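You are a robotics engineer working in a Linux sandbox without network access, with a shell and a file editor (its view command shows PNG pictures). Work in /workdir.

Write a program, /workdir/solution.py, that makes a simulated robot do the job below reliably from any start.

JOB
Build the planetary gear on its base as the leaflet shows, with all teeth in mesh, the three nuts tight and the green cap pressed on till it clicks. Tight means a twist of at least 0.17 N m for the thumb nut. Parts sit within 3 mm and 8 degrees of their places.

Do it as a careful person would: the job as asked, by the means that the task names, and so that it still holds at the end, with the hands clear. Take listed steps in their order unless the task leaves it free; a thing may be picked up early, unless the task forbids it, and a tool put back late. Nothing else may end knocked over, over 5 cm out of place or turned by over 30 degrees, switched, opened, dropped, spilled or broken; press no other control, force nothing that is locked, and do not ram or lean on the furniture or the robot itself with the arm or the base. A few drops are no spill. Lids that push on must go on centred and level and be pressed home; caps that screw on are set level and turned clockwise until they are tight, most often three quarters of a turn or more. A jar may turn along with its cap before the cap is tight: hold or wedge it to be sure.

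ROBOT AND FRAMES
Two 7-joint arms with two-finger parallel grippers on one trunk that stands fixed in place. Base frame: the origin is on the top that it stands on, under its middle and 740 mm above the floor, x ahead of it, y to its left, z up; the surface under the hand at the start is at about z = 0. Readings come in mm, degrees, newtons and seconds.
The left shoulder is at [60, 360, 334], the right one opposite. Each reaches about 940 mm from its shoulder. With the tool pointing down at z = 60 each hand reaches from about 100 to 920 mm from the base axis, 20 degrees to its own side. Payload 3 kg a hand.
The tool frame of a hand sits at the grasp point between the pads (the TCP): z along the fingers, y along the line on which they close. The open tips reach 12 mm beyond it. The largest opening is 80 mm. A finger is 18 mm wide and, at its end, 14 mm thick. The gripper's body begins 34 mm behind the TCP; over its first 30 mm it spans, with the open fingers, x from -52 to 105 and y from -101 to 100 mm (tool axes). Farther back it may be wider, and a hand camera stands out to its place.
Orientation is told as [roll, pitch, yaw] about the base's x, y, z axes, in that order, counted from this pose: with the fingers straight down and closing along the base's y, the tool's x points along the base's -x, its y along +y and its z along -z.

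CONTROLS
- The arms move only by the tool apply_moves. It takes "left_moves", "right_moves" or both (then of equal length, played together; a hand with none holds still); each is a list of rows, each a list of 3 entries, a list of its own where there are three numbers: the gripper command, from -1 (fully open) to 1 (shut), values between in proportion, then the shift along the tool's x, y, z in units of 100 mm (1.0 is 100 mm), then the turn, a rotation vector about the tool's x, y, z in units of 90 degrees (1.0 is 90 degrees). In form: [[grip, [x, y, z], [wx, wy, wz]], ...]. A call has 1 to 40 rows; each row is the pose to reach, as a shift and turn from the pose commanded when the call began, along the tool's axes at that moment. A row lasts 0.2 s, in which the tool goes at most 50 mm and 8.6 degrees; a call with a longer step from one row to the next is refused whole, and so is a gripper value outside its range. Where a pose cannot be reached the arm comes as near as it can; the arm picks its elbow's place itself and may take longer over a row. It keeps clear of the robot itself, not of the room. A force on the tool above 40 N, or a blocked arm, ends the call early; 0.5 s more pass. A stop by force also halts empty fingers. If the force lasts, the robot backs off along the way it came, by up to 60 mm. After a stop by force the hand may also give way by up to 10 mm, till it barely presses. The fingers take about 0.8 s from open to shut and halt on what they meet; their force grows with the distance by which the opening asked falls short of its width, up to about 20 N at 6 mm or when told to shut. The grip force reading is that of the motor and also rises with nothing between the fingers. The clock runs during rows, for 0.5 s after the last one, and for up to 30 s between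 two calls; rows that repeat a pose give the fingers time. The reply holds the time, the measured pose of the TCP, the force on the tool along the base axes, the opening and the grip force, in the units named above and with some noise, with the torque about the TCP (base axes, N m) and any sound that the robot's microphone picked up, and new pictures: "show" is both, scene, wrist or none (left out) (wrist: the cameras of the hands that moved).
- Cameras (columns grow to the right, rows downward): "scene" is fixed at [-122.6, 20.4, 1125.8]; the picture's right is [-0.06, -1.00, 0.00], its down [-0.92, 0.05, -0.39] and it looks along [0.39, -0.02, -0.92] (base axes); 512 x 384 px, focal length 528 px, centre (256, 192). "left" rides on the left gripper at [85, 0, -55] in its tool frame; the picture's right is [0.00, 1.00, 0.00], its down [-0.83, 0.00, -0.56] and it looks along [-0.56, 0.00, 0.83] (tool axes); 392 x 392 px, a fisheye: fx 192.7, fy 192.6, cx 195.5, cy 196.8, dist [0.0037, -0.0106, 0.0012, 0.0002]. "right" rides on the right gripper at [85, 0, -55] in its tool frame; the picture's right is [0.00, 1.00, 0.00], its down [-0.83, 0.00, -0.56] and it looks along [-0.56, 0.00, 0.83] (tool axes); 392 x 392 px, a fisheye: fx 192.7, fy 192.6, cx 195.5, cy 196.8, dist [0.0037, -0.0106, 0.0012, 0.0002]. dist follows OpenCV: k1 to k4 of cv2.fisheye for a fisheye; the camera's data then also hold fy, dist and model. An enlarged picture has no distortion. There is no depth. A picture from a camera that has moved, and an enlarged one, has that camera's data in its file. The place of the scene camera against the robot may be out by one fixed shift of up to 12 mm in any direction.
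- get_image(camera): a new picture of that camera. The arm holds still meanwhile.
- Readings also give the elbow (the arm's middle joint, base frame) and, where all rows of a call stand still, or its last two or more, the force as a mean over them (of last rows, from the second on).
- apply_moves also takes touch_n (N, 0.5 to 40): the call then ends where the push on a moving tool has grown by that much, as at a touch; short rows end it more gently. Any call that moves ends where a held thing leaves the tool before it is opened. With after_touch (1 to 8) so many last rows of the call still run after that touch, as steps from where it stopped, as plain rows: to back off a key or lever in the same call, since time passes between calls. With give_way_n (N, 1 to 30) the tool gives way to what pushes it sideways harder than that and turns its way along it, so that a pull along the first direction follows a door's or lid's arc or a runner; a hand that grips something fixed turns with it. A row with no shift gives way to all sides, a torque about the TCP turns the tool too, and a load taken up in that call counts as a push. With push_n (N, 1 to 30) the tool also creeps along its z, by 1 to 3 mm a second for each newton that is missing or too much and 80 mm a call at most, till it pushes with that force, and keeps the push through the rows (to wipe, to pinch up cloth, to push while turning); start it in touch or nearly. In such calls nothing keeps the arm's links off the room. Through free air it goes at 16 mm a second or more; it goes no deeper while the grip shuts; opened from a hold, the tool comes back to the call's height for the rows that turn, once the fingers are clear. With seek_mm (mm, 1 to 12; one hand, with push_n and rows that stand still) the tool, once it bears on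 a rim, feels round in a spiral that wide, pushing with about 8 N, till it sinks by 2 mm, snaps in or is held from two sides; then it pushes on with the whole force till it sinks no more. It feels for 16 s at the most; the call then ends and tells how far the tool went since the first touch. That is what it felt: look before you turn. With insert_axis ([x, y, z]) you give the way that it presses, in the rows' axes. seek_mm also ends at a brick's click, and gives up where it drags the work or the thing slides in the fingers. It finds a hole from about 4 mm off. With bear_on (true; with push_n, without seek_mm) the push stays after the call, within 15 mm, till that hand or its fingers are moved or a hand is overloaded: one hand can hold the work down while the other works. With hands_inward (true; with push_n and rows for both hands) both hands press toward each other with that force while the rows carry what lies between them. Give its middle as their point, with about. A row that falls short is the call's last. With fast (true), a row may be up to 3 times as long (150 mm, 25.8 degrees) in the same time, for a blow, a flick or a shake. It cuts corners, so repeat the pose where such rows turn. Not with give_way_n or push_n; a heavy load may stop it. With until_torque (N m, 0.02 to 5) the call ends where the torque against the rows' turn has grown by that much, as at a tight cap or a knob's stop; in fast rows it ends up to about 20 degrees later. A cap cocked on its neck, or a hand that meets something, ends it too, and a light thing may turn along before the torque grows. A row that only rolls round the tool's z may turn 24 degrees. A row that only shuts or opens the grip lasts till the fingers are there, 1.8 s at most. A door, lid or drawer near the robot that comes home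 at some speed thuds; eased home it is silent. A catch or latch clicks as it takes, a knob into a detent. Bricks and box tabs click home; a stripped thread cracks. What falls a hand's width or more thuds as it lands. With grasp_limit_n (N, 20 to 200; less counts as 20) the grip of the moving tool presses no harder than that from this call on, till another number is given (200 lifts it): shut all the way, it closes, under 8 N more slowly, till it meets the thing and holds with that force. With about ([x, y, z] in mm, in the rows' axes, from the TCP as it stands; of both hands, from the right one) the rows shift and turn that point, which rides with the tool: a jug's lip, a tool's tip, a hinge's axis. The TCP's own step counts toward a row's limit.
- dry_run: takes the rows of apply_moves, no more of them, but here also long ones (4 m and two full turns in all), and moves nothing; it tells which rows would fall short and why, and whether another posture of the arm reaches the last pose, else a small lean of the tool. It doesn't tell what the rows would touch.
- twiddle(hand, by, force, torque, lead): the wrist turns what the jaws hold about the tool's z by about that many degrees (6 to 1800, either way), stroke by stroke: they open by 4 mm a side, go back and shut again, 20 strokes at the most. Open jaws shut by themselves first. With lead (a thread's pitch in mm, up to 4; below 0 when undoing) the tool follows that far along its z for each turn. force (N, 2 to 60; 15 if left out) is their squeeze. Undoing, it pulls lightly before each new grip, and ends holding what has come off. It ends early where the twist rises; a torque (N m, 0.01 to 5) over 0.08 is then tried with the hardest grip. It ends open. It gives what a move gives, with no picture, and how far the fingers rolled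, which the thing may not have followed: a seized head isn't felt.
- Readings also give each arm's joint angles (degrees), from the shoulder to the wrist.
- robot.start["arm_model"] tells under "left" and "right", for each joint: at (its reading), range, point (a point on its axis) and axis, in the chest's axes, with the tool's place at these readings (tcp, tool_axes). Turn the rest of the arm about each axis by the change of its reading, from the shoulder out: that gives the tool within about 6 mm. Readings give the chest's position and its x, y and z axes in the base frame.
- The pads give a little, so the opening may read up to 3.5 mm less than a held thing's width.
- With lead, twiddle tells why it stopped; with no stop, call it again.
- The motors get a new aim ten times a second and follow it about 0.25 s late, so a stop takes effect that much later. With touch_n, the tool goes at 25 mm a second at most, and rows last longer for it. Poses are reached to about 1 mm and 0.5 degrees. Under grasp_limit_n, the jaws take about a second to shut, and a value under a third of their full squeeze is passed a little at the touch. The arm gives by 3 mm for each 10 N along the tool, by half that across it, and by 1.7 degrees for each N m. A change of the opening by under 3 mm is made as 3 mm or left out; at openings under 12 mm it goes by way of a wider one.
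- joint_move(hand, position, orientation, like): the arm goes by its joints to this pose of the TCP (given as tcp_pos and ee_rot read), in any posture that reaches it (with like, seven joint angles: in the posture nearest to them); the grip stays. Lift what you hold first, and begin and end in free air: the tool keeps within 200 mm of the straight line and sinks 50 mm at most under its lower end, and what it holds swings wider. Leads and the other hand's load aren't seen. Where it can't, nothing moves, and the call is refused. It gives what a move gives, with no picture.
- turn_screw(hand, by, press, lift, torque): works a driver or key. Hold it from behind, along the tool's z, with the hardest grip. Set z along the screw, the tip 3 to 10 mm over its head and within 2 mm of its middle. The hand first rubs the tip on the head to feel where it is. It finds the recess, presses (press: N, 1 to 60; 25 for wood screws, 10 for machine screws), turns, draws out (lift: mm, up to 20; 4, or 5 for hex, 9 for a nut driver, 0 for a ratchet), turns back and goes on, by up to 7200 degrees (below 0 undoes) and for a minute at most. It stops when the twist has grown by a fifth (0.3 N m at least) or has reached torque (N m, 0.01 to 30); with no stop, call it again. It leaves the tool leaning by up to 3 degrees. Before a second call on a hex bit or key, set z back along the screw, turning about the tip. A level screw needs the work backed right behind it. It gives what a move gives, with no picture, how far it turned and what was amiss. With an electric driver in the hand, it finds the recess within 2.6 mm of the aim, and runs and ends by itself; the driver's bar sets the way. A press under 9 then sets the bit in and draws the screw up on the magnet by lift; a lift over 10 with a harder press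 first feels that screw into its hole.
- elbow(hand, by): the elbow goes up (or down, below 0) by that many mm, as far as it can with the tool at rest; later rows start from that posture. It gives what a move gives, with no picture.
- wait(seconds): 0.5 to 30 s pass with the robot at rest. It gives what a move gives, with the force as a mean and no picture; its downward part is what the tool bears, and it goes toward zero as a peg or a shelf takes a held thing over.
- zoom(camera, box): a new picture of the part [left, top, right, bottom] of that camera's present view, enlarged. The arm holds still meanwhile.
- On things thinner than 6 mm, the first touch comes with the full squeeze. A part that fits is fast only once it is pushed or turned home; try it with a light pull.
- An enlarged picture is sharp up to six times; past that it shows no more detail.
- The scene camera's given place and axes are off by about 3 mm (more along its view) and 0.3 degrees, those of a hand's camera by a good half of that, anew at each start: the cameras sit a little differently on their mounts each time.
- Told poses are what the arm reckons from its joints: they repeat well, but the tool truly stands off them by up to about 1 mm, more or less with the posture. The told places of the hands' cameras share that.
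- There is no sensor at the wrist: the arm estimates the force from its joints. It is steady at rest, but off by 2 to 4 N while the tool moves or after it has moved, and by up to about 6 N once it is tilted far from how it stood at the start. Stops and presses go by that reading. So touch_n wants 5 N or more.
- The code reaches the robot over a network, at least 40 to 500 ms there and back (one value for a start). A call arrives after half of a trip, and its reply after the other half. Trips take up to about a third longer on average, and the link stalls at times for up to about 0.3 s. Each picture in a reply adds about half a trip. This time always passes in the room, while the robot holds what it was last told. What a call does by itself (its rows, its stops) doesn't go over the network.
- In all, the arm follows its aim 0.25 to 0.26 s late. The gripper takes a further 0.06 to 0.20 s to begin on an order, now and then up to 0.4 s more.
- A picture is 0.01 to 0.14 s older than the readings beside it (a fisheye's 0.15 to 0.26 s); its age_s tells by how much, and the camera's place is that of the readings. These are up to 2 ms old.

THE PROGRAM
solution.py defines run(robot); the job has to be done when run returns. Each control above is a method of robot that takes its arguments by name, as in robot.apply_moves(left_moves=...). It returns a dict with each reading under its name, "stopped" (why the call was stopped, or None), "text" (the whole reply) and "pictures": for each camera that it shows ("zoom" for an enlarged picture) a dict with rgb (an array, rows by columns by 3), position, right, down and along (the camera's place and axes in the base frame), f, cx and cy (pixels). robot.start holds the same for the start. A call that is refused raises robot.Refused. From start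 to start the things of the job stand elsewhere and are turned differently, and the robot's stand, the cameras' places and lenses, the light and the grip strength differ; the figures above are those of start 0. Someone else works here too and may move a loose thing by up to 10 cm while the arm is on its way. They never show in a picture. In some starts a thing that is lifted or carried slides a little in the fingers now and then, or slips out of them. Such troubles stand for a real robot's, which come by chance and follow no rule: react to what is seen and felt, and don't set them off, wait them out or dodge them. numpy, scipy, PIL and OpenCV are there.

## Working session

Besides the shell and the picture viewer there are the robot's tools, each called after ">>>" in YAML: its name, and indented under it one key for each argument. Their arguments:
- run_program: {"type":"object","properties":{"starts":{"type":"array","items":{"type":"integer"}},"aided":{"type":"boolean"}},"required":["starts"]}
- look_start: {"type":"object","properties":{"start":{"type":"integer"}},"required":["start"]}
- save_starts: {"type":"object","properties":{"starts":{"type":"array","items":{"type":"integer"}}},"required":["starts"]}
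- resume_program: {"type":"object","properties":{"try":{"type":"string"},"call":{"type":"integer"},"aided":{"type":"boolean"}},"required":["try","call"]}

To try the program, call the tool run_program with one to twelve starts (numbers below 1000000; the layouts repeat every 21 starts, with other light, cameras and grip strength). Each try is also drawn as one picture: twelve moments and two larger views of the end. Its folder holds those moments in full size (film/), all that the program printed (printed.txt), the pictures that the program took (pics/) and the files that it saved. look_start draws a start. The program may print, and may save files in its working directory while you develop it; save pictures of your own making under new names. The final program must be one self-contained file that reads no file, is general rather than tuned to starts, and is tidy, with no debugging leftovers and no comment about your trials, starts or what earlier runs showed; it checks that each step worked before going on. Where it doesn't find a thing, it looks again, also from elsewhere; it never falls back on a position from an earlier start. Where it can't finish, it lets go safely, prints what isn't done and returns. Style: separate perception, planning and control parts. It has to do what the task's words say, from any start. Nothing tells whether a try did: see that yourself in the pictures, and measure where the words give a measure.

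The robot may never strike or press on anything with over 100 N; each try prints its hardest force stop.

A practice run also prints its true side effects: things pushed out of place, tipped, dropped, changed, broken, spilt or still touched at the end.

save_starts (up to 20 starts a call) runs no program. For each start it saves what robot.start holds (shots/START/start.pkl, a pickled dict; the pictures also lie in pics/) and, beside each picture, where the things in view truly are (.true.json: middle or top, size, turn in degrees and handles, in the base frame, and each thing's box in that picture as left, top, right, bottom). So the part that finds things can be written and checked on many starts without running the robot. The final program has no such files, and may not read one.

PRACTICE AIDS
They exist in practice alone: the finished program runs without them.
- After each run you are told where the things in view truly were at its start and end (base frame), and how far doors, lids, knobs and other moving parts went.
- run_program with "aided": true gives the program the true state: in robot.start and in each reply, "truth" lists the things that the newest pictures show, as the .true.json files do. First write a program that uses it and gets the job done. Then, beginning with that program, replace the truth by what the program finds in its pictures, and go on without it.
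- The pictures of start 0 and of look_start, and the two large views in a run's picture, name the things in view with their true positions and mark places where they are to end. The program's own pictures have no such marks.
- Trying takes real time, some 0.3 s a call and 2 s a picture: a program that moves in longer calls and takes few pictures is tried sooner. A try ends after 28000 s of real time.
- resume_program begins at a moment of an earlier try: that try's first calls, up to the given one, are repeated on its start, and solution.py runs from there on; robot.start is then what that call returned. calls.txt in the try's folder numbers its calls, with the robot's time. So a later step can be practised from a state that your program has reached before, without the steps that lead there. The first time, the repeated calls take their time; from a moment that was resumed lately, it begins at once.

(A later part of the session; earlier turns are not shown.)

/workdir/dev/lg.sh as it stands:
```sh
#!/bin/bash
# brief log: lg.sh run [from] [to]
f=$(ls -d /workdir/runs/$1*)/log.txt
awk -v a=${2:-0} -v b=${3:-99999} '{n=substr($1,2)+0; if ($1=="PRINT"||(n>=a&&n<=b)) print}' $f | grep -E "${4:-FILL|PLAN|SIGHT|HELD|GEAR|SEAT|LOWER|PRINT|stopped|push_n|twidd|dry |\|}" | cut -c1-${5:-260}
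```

View /workdir/pics/m1.png

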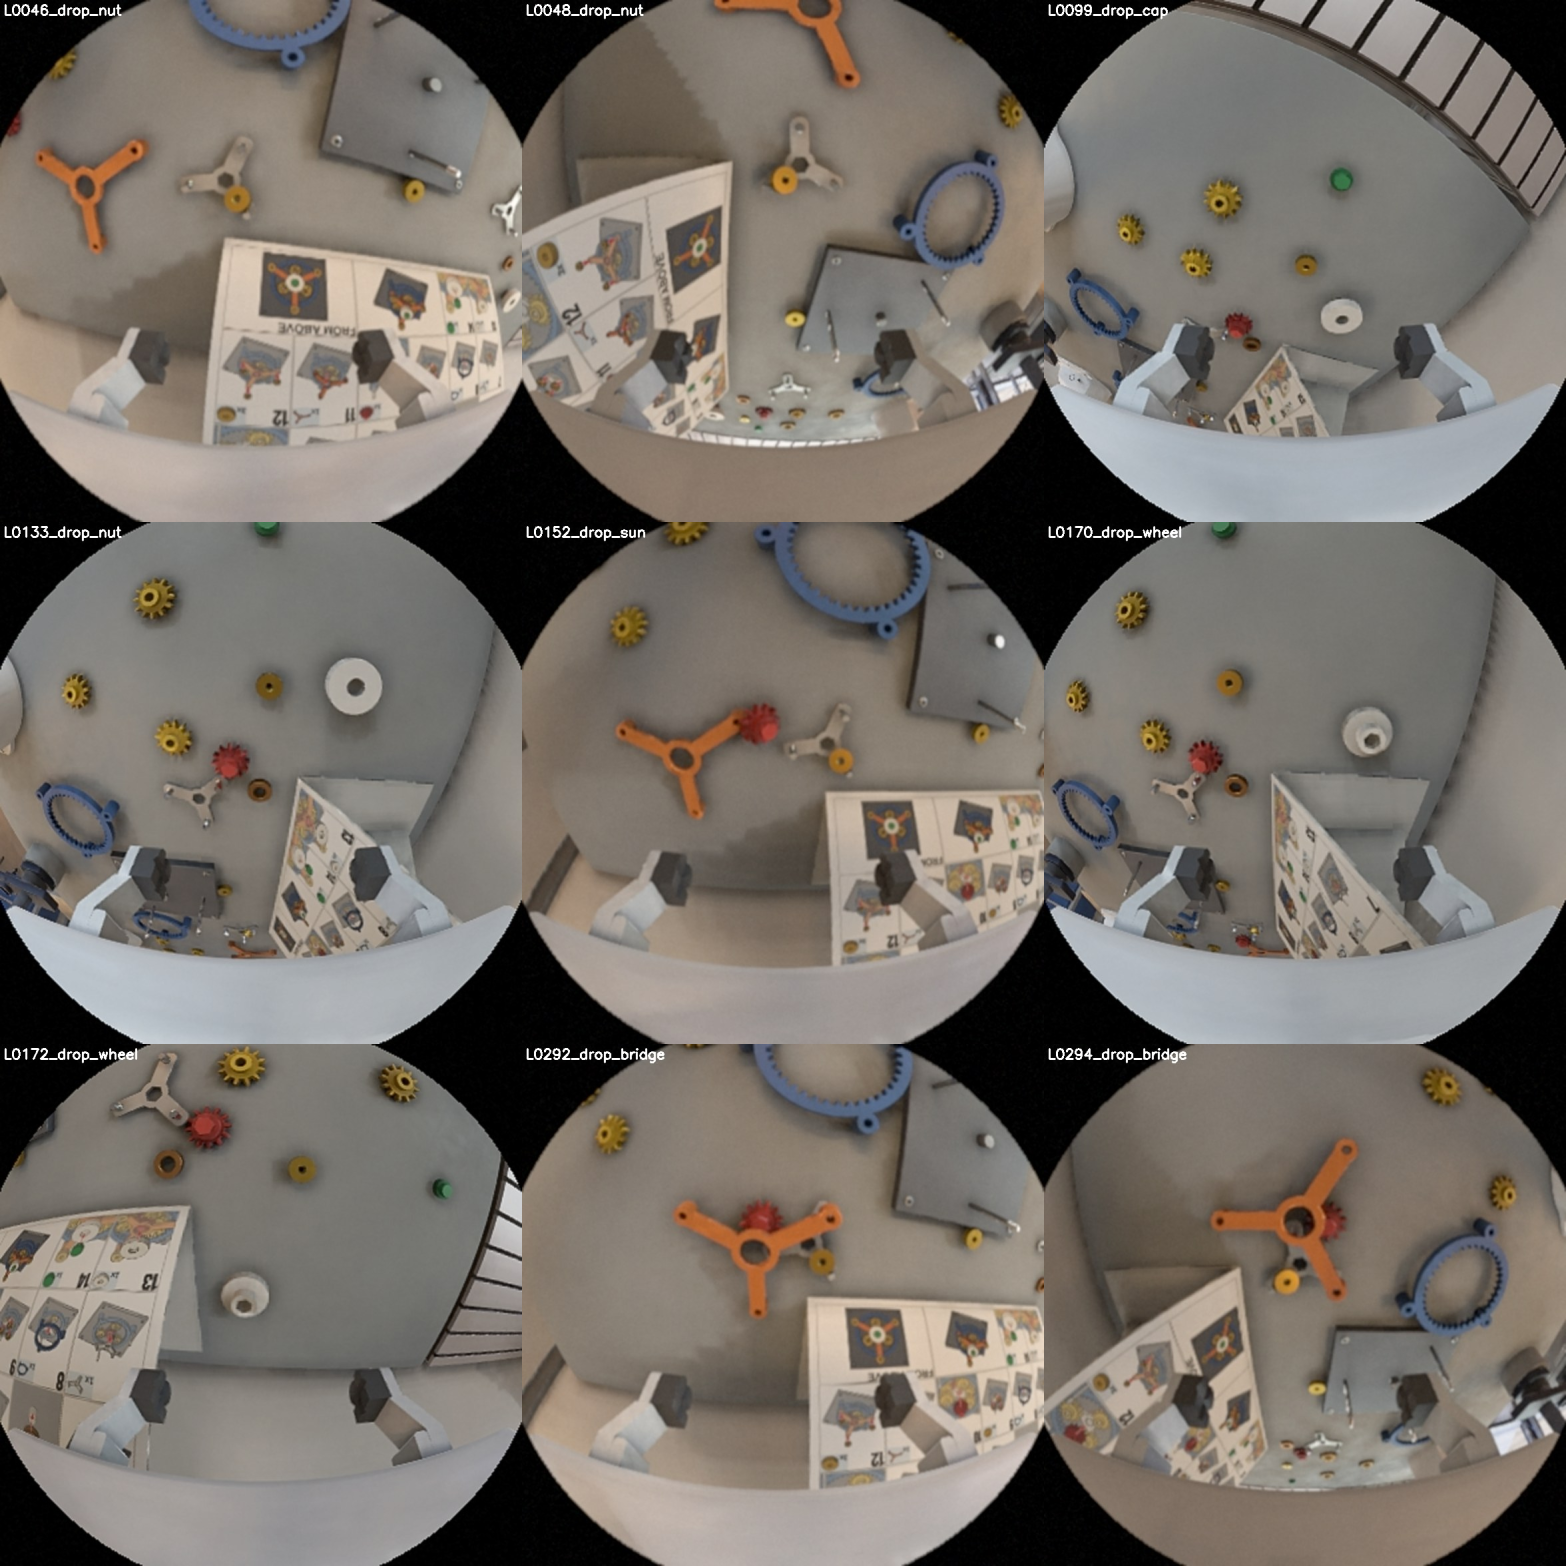

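```bash
cd /workdir; dev/lg.sh 016_start13 393 448 "." 235 | grep -v "zoom\|get_image" | sed 's/stops so far.*//' | head -75;  dev/lg.sh 016_start13 500 530 "apply" 235 | sed 's/stops so far.*//'
```

```text
[393 669]    HELD bridge 0.97  shift [ 0.38  0.18 -0.75] turn [-0.18 -0.22 -0.08]
[393 669] GEAR cpu 0.6 base 0.85 [294.85  -9.     2.21] yaw 0.18 tilt 0.32 moved [-0.47  0.22  0.21]
[393 669]        ring 1 0.79 (0.0,0.4) -0.2 | p1c 0.32 (0.6,0.6) -0.1 | p1b 0.35 (0.7,-0.2) -0.4 | ring 2 0.80 (0.6,-0.3) -0.2 | p2c 0.73 (1.4,0.0) -1.4 | p2b 0.73 (1.7,0.7) 0.5 | sun 2 0.62 (1.7,-0.0) 1.6
[393 669] SEAT [278.43 -38.27  84.88] [-0.18  0.32 60.16]
[394 672]   apply r 2  [278.0, -38.3, 117.2] [-0.3, 0.1, 60.1] F [2.1, 3.1, 0.8] T [-0.52, 0.18, -0.01] o 15.3 q [45, 0, 11, 158, -1, 22, -4]  
[395 674]   apply r 3  [277.9, -38.0, 113.4] [-0.3, 0.1, 60.1] F [2.4, 3.2, 0.8] T [-0.52, 0.16, 0.06] o 15.3 q [45, 1, 11, 158, -1, 21, -3]  
[396 676]   apply r 7 {'touch_n': 5.0} [278.3, -38.6, 106.3] [0.0, 0.6, 60.1] F [-0.1, 1.3, -0.8] T [-0.32, 0.08, 0.19] o 15.3 q [45, 2, 11, 158, -1, 21, -3]  
[397 678]   apply r 6 {'touch_n': 8.0} [278.3, -38.7, 95.8] [0.0, 0.3, 60.1] F [0.8, 1.6, -0.9] T [-0.21, 0.38, 0.0] o 15.3 q [45, 4, 10, 158, -3, 18, -2] stopped in row 5 (right hand): the force on the tool changed by as muc 
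[397 678] LOWER short 10.92 off [-0.13 -0.43 10.92]
[398 679]   apply r 1  [278.9, -38.5, 101.9] [-0.1, 0.3, 60.1] F [-1.4, 1.4, -1.5] T [-0.16, 0.1, -0.14] o 15.3 q [45, 3, 11, 158, -2, 19, -3]  
[399 680]   apply r 4  [278.9, -38.9, 123.9] [0.0, 0.4, 60.1] F [-1.4, 2.6, 0.9] T [-0.45, -0.04, -0.11] o 15.3 q [45, -1, 11, 158, 0, 24, -5]  
[400 680]    HELD bridge 0.96  shift [ 0.43  0.24 -0.9 ] turn [-0.24 -0.32 -0.15]
[400 680] GEAR cpu 0.6 base 0.83 [294.62  -9.13   2.24] yaw 0.18 tilt 0.31 moved [-0.7   0.08  0.24]
[400 680]        ring 1 0.82 (0.0,0.4) -0.3 | p1c 0.33 (0.3,0.5) -0.3 | p1b 0.38 (0.8,-0.0) -1.5 | carrier 2 0.09 (1.3,0.4) -0.7 | ring 2 0.78 (0.6,-0.3) -0.2 | p2c 0.73 (1.4,0.0) -1.4 | p2b 0.73 (1.7,0.7) 0.4 | sun 2 0.59 (1.7,0.0) 1.
[400 680] SEAT [278.27 -38.3   84.82] [-0.24  0.42 60.1 ]
[401 684]   apply r 2  [278.5, -38.2, 116.9] [0.0, 0.4, 60.1] F [-0.9, 3.5, 1.6] T [-0.44, -0.02, 0.17] o 15.3 q [45, 0, 11, 158, 0, 22, -4]  
[402 685]   apply r 3  [278.7, -37.9, 113.6] [-0.5, 0.6, 60.1] F [0.0, 3.1, 0.5] T [-0.41, 0.03, 0.2] o 15.3 q [45, 1, 11, 158, -2, 22, -3]  
[403 687]   apply r 7 {'touch_n': 5.0} [278.1, -38.5, 105.8] [-0.3, 0.5, 60.1] F [-0.5, 3.9, 0.1] T [-0.5, -0.03, 0.17] o 15.3 q [44, 2, 11, 158, -2, 20, -2]  
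[404 689]   apply r 6 {'touch_n': 8.0} [278.1, -38.5, 85.3] [-0.3, 0.4, 60.1] F [1.2, 1.3, -0.2] T [-0.36, 0.16, 0.16] o 15.3 q [45, 6, 10, 158, -5, 17, 0]  
[404 689] LOWER short 0.48 off [-0.17 -0.2   0.48]
[405 691]   apply r 1  [278.1, -38.5, 85.2] [-0.3, 0.4, 60.1] F [1.1, 1.6, 0.1] T [-0.35, 0.15, 0.18] o 23.2 q [44, 6, 10, 158, -5, 16, 0]  
[406 692]   apply r 4  [278.3, -38.6, 112.9] [-0.3, 0.4, 60.1] F [-0.1, 2.0, 0.5] T [-0.32, 0.08, -0.18] o 23.2 q [44, 1, 12, 158, -1, 22, -3]  
[408 695]   apply r 8  [316.9, 29.5, 152.3] [0.1, 0.2, 60.1] F [0.0, 1.1, 0.6] T [-0.43, -0.07, 0.03] o 23.2 q [44, 5, 12, 144, -2, 32, -2]  
[409 695] GEAR cpu 0.7 base 0.59 [294.78  -9.25   2.18] yaw 0.02 tilt 0.22 moved [-0.54 -0.03  0.18]
[409 695]        ring 1 0.59 (-0.0,0.6) -0.0 | p1c 0.77 (0.3,0.5) -0.5 | p1a 0.50 (0.7,0.7) -2.1 | p1b 0.70 (0.8,0.1) -0.3 | carrier 2 0.67 (1.8,0.9) -1.3 | ring 2 0.69 (0.7,-0.1) -0.1 | p2c 0.80 (1.2,-0.1) -1.1 | p2a 0.77 (1.4,0.7) 0.
[409 695] WALL 42.8 cpu 64
[409 695] === FILL ['nut a', 'nut b', 'nut c']
[411 695] PLAN nut a right cost 3.4 lean 0.0 [ 547.85 -457.08   17.  ] [497. -11.  17.  41.] -> [368.78  -9.38  96.18] [467.  49.  96. -19.]
[413 703]   apply r 22  [621.7, -414.3, 82.4] [-0.1, 0.0, 30.1] F [-0.6, 0.2, 1.8] T [-0.21, -0.01, -0.11] o 39.3 q [6, 27, -11, 124, 10, 30, -42]  
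[414 703] SIGHT nut support 0.98 [ 548.94 -457.95    0.  ] yaw -0.0 tilt 0.0 moved [ 1.1  -0.87  0.  ]
[416 703] PLAN nut a right cost 3.4 lean 0.0 [ 548.94 -457.95   17.  ] [499. -11.  17.  41.] -> [368.78  -9.38  96.18] [467.  49.  96. -19.]
[417 708]   apply r 9  [548.8, -458.2, 48.7] [-0.1, 0.0, 30.1] F [-0.6, 2.6, 1.7] T [-0.39, -0.07, 0.13] o 39.3 q [0, 24, -10, 136, 12, 20, -50]  
[418 709]   apply r 2  [548.6, -457.9, 38.2] [-0.1, 0.1, 30.1] F [-0.5, 2.6, 1.1] T [-0.34, -0.01, 0.16] o 39.3 q [0, 26, -9, 136, 12, 19, -50]  
[419 711]   apply r 5 {'touch_n': 8.0} [548.9, -458.4, 17.6] [-0.1, 0.0, 30.1] F [0.8, 1.8, 1.1] T [-0.35, 0.18, 0.18] o 39.3 q [-1, 29, -8, 135, 13, 16, -51]  
[420 712]   apply r 2  [548.8, -458.5, 17.6] [-0.1, 0.0, 30.1] F [0.7, 1.8, 1.1] T [-0.36, 0.16, 0.18] o 24.1 q [-1, 29, -8, 135, 13, 16, -51]  
[421 718]   apply r 22  [369.0, -10.2, 128.8] [-0.1, 0.0, 30.1] F [-1.2, 1.0, 1.2] T [-0.13, -0.09, 0.1] o 24.1 q [45, 8, 3, 144, -1, 28, 19]  
[422 719]   apply r 1  [368.8, -10.2, 123.8] [-0.1, 0.1, 30.1] F [-0.7, 1.6, 0.9] T [-0.23, 0.02, 0.09] o 24.1 q [45, 9, 3, 144, -1, 28, 19]  
[423 719]    HELD nut 0.98  shift [ 0.81  0.02 -0.31] turn [-0.04 -0.14  0.  ]
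[423 719] GEAR cpu 0.3 base 0.87 [294.41  -9.74   1.92] yaw -0.07 tilt 0.34 moved [-0.37 -0.34 -0.08]
[423 719]        ring 2 0.87 (1.2,0.2) 0.3 | bridge 0.99 (0.4,0.9) 0.0
[423 719] SEAT [368.83  -9.82  96.2 ] [-0.14  0.14 30.12]
[424 721]   apply r 2  [369.1, -9.7, 113.9] [-0.1, 0.0, 30.1] F [0.4, 2.7, -0.1] T [-0.42, 0.11, 0.15] o 24.1 q [45, 10, 3, 144, -2, 26, 20]  
[425 722]   apply r 3  [368.8, -9.9, 109.3] [-0.1, 0.0, 30.1] F [0.9, 2.5, 0.5] T [-0.4, 0.21, 0.14] o 24.1 q [45, 11, 3, 144, -2, 25, 20]  
[426 725]   apply r 6 {'touch_n': 5.0} [368.9, -10.2, 103.7] [-0.1, 0.0, 30.0] F [0.6, 1.6, 1.2] T [-0.31, 0.19, 0.14] o 24.1 q [45, 12, 3, 144, -2, 24, 20] stopped in row 6 (right hand): the force on the tool changed by as muc 
[426 725] LOWER short 7.5 off [ 0.07 -0.38  7.5 ]
[427 727]   apply r 6  [368.9, -9.8, 103.4] [-0.1, -0.1, -54.2] F [1.8, 3.1, 1.3] T [-0.36, 0.25, 0.21] o 24.1 q [57, 12, -8, 144, 4, 24, 100]  
[428 731]   apply r 15  [368.6, -9.7, 103.6] [0.1, -0.1, -119.5] F [-0.7, 1.3, 1.3] T [-0.2, -0.07, -0.03] o 31.2 q [10, 15, 36, 143, -20, 26, -177]  
[429 736]   apply r 15  [369.2, -9.7, 102.9] [-0.3, 0.0, -42.2] F [2.1, 3.7, 0.8] T [-0.34, 0.21, -0.09] o 23.7 q [55, 12, -6, 144, 3, 25, 88]  
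[430 741]   apply r 15  [368.7, -10.2, 102.8] [0.0, -0.1, -118.9] F [0.1, 2.4, 1.3] T [-0.26, 0.1, 0.12] o 31.6 q [10, 15, 36, 143, -20, 26, -178]  
[431 745]   apply r 15  [369.6, -10.3, 102.3] [-0.1, -0.2, -42.3] F [3.8, 3.0, 0.5] T [-0.47, -0.09, 0.01] o 24.3 q [56, 12, -7, 144, 3, 24, 89]  
[432 749]   apply r 15  [368.7, -10.6, 102.2] [0.2, -0.1, -117.7] F [-0.5, 3.0, 1.9] T [-0.27, 0.09, -0.16] o 31.3 q [9, 16, 37, 143, -22, 26, -178]  
[433 753]   apply r 15  [369.4, -10.3, 101.4] [-0.1, -0.1, -41.4] F [4.9, 2.6, 0.0] T [-0.3, 0.08, -0.08] o 23.7 q [56, 12, -7, 144, 3, 24, 88]  
[434 758]   apply r 15  [368.8, -10.3, 101.1] [0.3, -0.3, -118.1] F [1.7, 2.6, 0.8] T [-0.55, 0.25, -0.09] o 31.6 q [8, 16, 37, 143, -23, 26, -177]  
[435 763]   apply r 15  [369.3, -9.8, 100.8] [-0.3, 0.1, -40.7] F [0.5, 3.2, 2.4] T [-0.29, 0.11, -0.09] o 24.1 q [55, 12, -6, 144, 4, 24, 87]  
[436 767]   apply r 15  [369.2, -9.9, 99.8] [-0.1, -0.1, -118.9] F [1.5, 1.1, 0.6] T [-0.28, 0.28, 0.04] o 31.2 q [8, 16, 37, 143, -22, 26, -177]  
[437 772]   apply r 15  [369.3, -9.8, 99.4] [-0.3, -0.1, -40.9] F [1.7, -0.1, 0.2] T [-0.41, 0.0, 0.0] o 23.8 q [56, 13, -7, 144, 3, 24, 87]  
[438 776]   apply r 15  [368.4, -9.4, 99.9] [0.1, -0.3, -118.1] F [0.4, 1.4, -1.1] T [-0.08, 0.05, -0.02] o 31.9 q [8, 16, 38, 143, -23, 26, -177]  
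[439 780]   apply r 15  [369.3, -9.9, 99.1] [-0.4, -0.1, -40.2] F [-0.8, 3.1, 2.1] T [-0.47, -0.17, 0.06] o 23.8 q [56, 13, -6, 144, 3, 24, 86]  
[440 784]   apply r 15  [368.3, -9.9, 98.9] [0.3, -0.2, -118.5] F [0.3, 1.4, 2.2] T [-0.34, 0.18, -0.01] o 31.8 q [8, 16, 37, 143, -24, 26, -176]  
[441 790]   apply r 15  [369.2, -10.0, 98.2] [-0.1, -0.1, -39.8] F [1.6, 2.3, 1.2] T [-0.27, 0.38, -0.04] o 24.3 q [56, 13, -7, 144, 4, 24, 86]  
[442 794]   apply r 15  [368.9, -9.8, 97.9] [0.1, -0.1, -118.9] F [0.3, 2.7, 1.1] T [-0.41, 0.1, 0.03] o 31.3 q [8, 17, 37, 143, -24, 26, -176]  
[443 799]   apply r 15  [368.8, -9.6, 97.7] [-0.2, -0.1, -39.1] F [1.6, 2.6, 1.3] T [-0.19, 0.17, 0.0] o 24.0 q [56, 13, -7, 144, 3, 24, 85]  
[444 801]   apply r 6  [368.6, -9.6, 97.4] [0.1, 0.3, 41.4] F [0.6, 2.6, -0.5] T [-0.24, 0.13, 0.07] o 31.8 q [42, 13, 7, 144, -3, 24, 10]  
[445 803]   apply r 16 {'until_torque': 0.17} [369.1, -10.1, 97.4] [0.0, 0.2, 38.5] F [0.9, 2.2, 0.4] T [-0.32, -0.11, -0.01] o 24.1 q [42, 13, 6, 144, -3, 24, 12] stopped in row 4 (right hand): the torque grew by the amount asked; the
[446 803] GEAR cpu 0.3 base 0.92 [294.36 -10.18   1.84] yaw -0.14 tilt 0.39 moved [-0.42 -0.78 -0.16]
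[446 803]        ring 1 0.71 (0.8,1.3) 0.2 | ring 2 0.88 (1.5,0.5) 0.4 | bridge 0.99 (0.4,1.6) -0.4
[447 805]   apply r 1  [369.1, -10.1, 97.3] [0.0, 0.2, 38.6] F [0.6, 2.6, 0.4] T [-0.25, -0.04, 0.02] o 31.0 q [42, 13, 6, 144, -3, 24, 12]  
[448 807]   apply r 4  [368.9, -9.8, 125.9] [0.0, 0.2, 38.6] F [0.2, 1.1, 1.4] T [-0.28, 0.17, -0.21] o 31.0 q [41, 8, 7, 144, -2, 28, 12]  
[448 807] WALL 46.1 cpu 66
[448 807] === FILL ['nut b', 'nut c']
PRINT Trouble: the wheel does not go into its place.
PRINT The gear is built.
[500 936]   apply l 2  [465.0, 109.3, 17.0] [0.2, 0.1, -0.2] F [-1.1, 0.0, -0.2] T [-0.08, 0.07, -0.1] o 24.3 q [26, 27, 4, 139, -8, 14, 38]  
[501 940]   apply l 17  [257.3, -73.9, 128.5] [0.1, 0.3, -50.6] F [-0.7, -0.1, -1.2] T [-0.11, 0.12, 0.0] o 24.3 q [38, 10, 26, 142, -9, 29, 22]  
[502 941]   apply l 1  [257.7, -73.9, 123.2] [0.0, 0.3, -50.6] F [-1.5, -0.2, -0.1] T [-0.05, 0.06, 0.01] o 24.3 q [39, 11, 26, 142, -10, 29, 22]  
[504 944]   apply l 2  [256.8, -72.9, 113.3] [0.0, 0.3, -50.6] F [-2.2, 0.2, 0.2] T [-0.07, -0.04, 0.16] o 24.3 q [39, 13, 25, 142, -12, 27, 23]  
[505 945]   apply l 2  [258.3, -73.3, 109.5] [0.4, -0.2, -50.5] F [-2.1, 0.0, -0.4] T [-0.07, 0.07, 0.02] o 24.3 q [40, 13, 24, 142, -13, 26, 24]  
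[506 947]   apply l 6 {'touch_n': 5.0} [258.0, -73.7, 103.3] [0.3, -0.1, -50.5] F [-0.6, 1.1, -0.1] T [-0.27, 0.13, -0.04] o 24.3 q [40, 14, 24, 142, -14, 26, 25] stopped in row 6 (left hand): the force on the tool changed by as much 
[507 950]   apply l 12  [258.2, -74.1, 103.1] [-0.3, -0.4, 89.6] F [1.3, -2.2, -4.3] T [-0.15, -0.08, -0.09] o 24.3 q [0, 29, 60, 138, -47, 36, -172]  
[508 955]   apply l 15  [258.0, -73.4, 102.9] [0.1, -0.2, 6.2] F [-1.5, 0.3, 1.1] T [-0.13, 0.07, -0.11] o 31.3 q [49, 14, 15, 142, -9, 25, 78]  
[509 959]   apply l 14  [258.2, -73.7, 102.3] [-0.1, -0.1, 92.8] F [-0.8, -4.4, -0.4] T [-0.05, -0.15, -0.11] o 24.1 q [0, 29, 60, 139, -47, 36, -169]  
[510 964]   apply l 14  [257.9, -73.2, 101.8] [0.1, -0.1, 6.9] F [-1.7, 1.3, -0.5] T [-0.15, -0.02, -0.11] o 31.2 q [49, 14, 15, 142, -9, 25, 79]  
[511 968]   apply l 14  [258.3, -73.5, 101.7] [-0.3, -0.3, 92.8] F [-0.9, -0.9, -0.3] T [-0.14, 0.14, -0.17] o 23.8 q [0, 30, 60, 138, -48, 36, -168]  
[512 971]   apply l 14  [257.6, -73.2, 101.4] [0.1, -0.2, 6.5] F [-0.6, 0.0, -0.2] T [0.02, 0.05, -0.14] o 31.8 q [49, 14, 15, 142, -9, 25, 78]  
[513 975]   apply l 14  [258.2, -74.0, 100.6] [-0.3, -0.3, 92.6] F [-1.1, -3.7, -0.3] T [0.01, -0.24, -0.02] o 23.7 q [1, 29, 60, 138, -47, 36, -169]  
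[514 980]   apply l 14  [257.8, -73.5, 100.3] [0.3, 0.0, 6.8] F [-1.7, 0.3, -1.0] T [-0.12, 0.0, -0.05] o 31.6 q [50, 14, 15, 142, -8, 25, 78]  
[515 984]   apply l 14  [258.1, -74.1, 99.8] [-0.4, -0.2, 92.6] F [0.2, -3.3, 0.6] T [0.02, -0.16, -0.02] o 23.8 q [1, 30, 60, 138, -48, 36, -168]  
[516 987]   apply l 14  [258.0, -73.2, 100.2] [0.3, -0.1, 6.8] F [-1.0, 1.2, -0.8] T [-0.1, 0.03, -0.03] o 31.6 q [50, 14, 15, 142, -9, 25, 79]  
[517 991]   apply l 14  [258.1, -74.0, 99.8] [-0.4, -0.1, 92.0] F [1.0, -3.6, -0.9] T [0.01, 0.08, -0.18] o 23.8 q [1, 29, 59, 139, -48, 35, -169]  
[518 995]   apply l 14  [257.7, -73.3, 98.2] [0.4, -0.2, 6.9] F [-0.8, -0.2, -0.1] T [-0.15, 0.2, -0.11] o 31.6 q [51, 14, 14, 142, -9, 25, 79]  
[519 1000]   apply l 14  [258.1, -74.3, 99.5] [-0.5, -0.3, 92.6] F [-0.9, -3.1, 2.6] T [-0.07, -0.05, -0.08] o 23.7 q [1, 30, 60, 138, -48, 36, -168]  
[520 1003]   apply l 14  [257.3, -73.4, 97.6] [0.3, 0.0, 6.5] F [-0.8, 0.1, -0.1] T [-0.07, 0.21, -0.15] o 31.6 q [50, 14, 14, 142, -8, 25, 78]  
[521 1007]   apply l 14  [258.1, -73.9, 97.6] [-0.2, 0.0, 92.3] F [-1.5, -3.9, -0.8] T [-0.2, -0.23, 0.07] o 23.8 q [2, 30, 59, 138, -48, 35, -169]  
[522 1012]   apply l 14  [257.9, -73.0, 97.3] [0.3, -0.3, 6.7] F [-2.1, 1.6, -0.1] T [-0.28, -0.01, -0.01] o 31.6 q [51, 14, 13, 142, -9, 25, 78]  
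[523 1015]   apply l 11  [257.0, -74.1, 97.9] [-0.1, 0.5, -170.5] F [-1.7, -1.7, -0.2] T [0.03, -0.03, -0.12] o 24.3 q [19, 20, 43, 140, -31, 28, -83] stopped in row 11 (left hand): the force on the tool passed its limit at 40 N (the r
[524 1018]   apply l 11  [257.8, -74.2, 97.4] [0.1, -0.3, 17.9] F [-1.0, -0.7, 0.1] T [-0.03, 0.09, -0.11] o 31.3 q [53, 14, 12, 142, -8, 24, 89]  
[525 1022]   apply l 11  [257.0, -73.6, 97.2] [-0.3, 0.5, 171.8] F [-1.6, 2.3, 0.9] T [-0.16, -0.12, -0.09] o 23.8 q [15, 21, 46, 140, -34, 29, -98]  
[526 1024]   apply l 6  [257.5, -74.2, 96.7] [0.5, 0.3, -107.5] F [-0.7, 1.1, -1.0] T [-0.23, 0.1, -0.04] o 31.8 q [31, 17, 32, 141, -22, 26, -26]  
[527 1026]   apply l 16 {'until_torque': 0.17} [257.9, -74.7, 96.6] [0.4, 0.2, -108.7] F [-0.5, -0.2, -0.7] T [-0.16, 0.2, -0.14] o 24.1 q [30, 17, 32, 141, -22, 26, -27] stopped in row 4 (left hand): the torque grew by the amount aske
[529 1028]   apply l 1  [258.0, -74.7, 96.6] [0.5, 0.2, -108.7] F [-0.5, 0.6, -0.9] T [-0.15, 0.15, -0.09] o 31.0 q [30, 17, 32, 141, -22, 26, -27]  
[530 1030]   apply l 4  [257.6, -74.5, 124.5] [0.5, 0.2, -108.7] F [-1.3, -1.0, -0.7] T [0.14, 0.1, -0.01] o 31.0 q [28, 12, 36, 142, -16, 29, -31]  
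```

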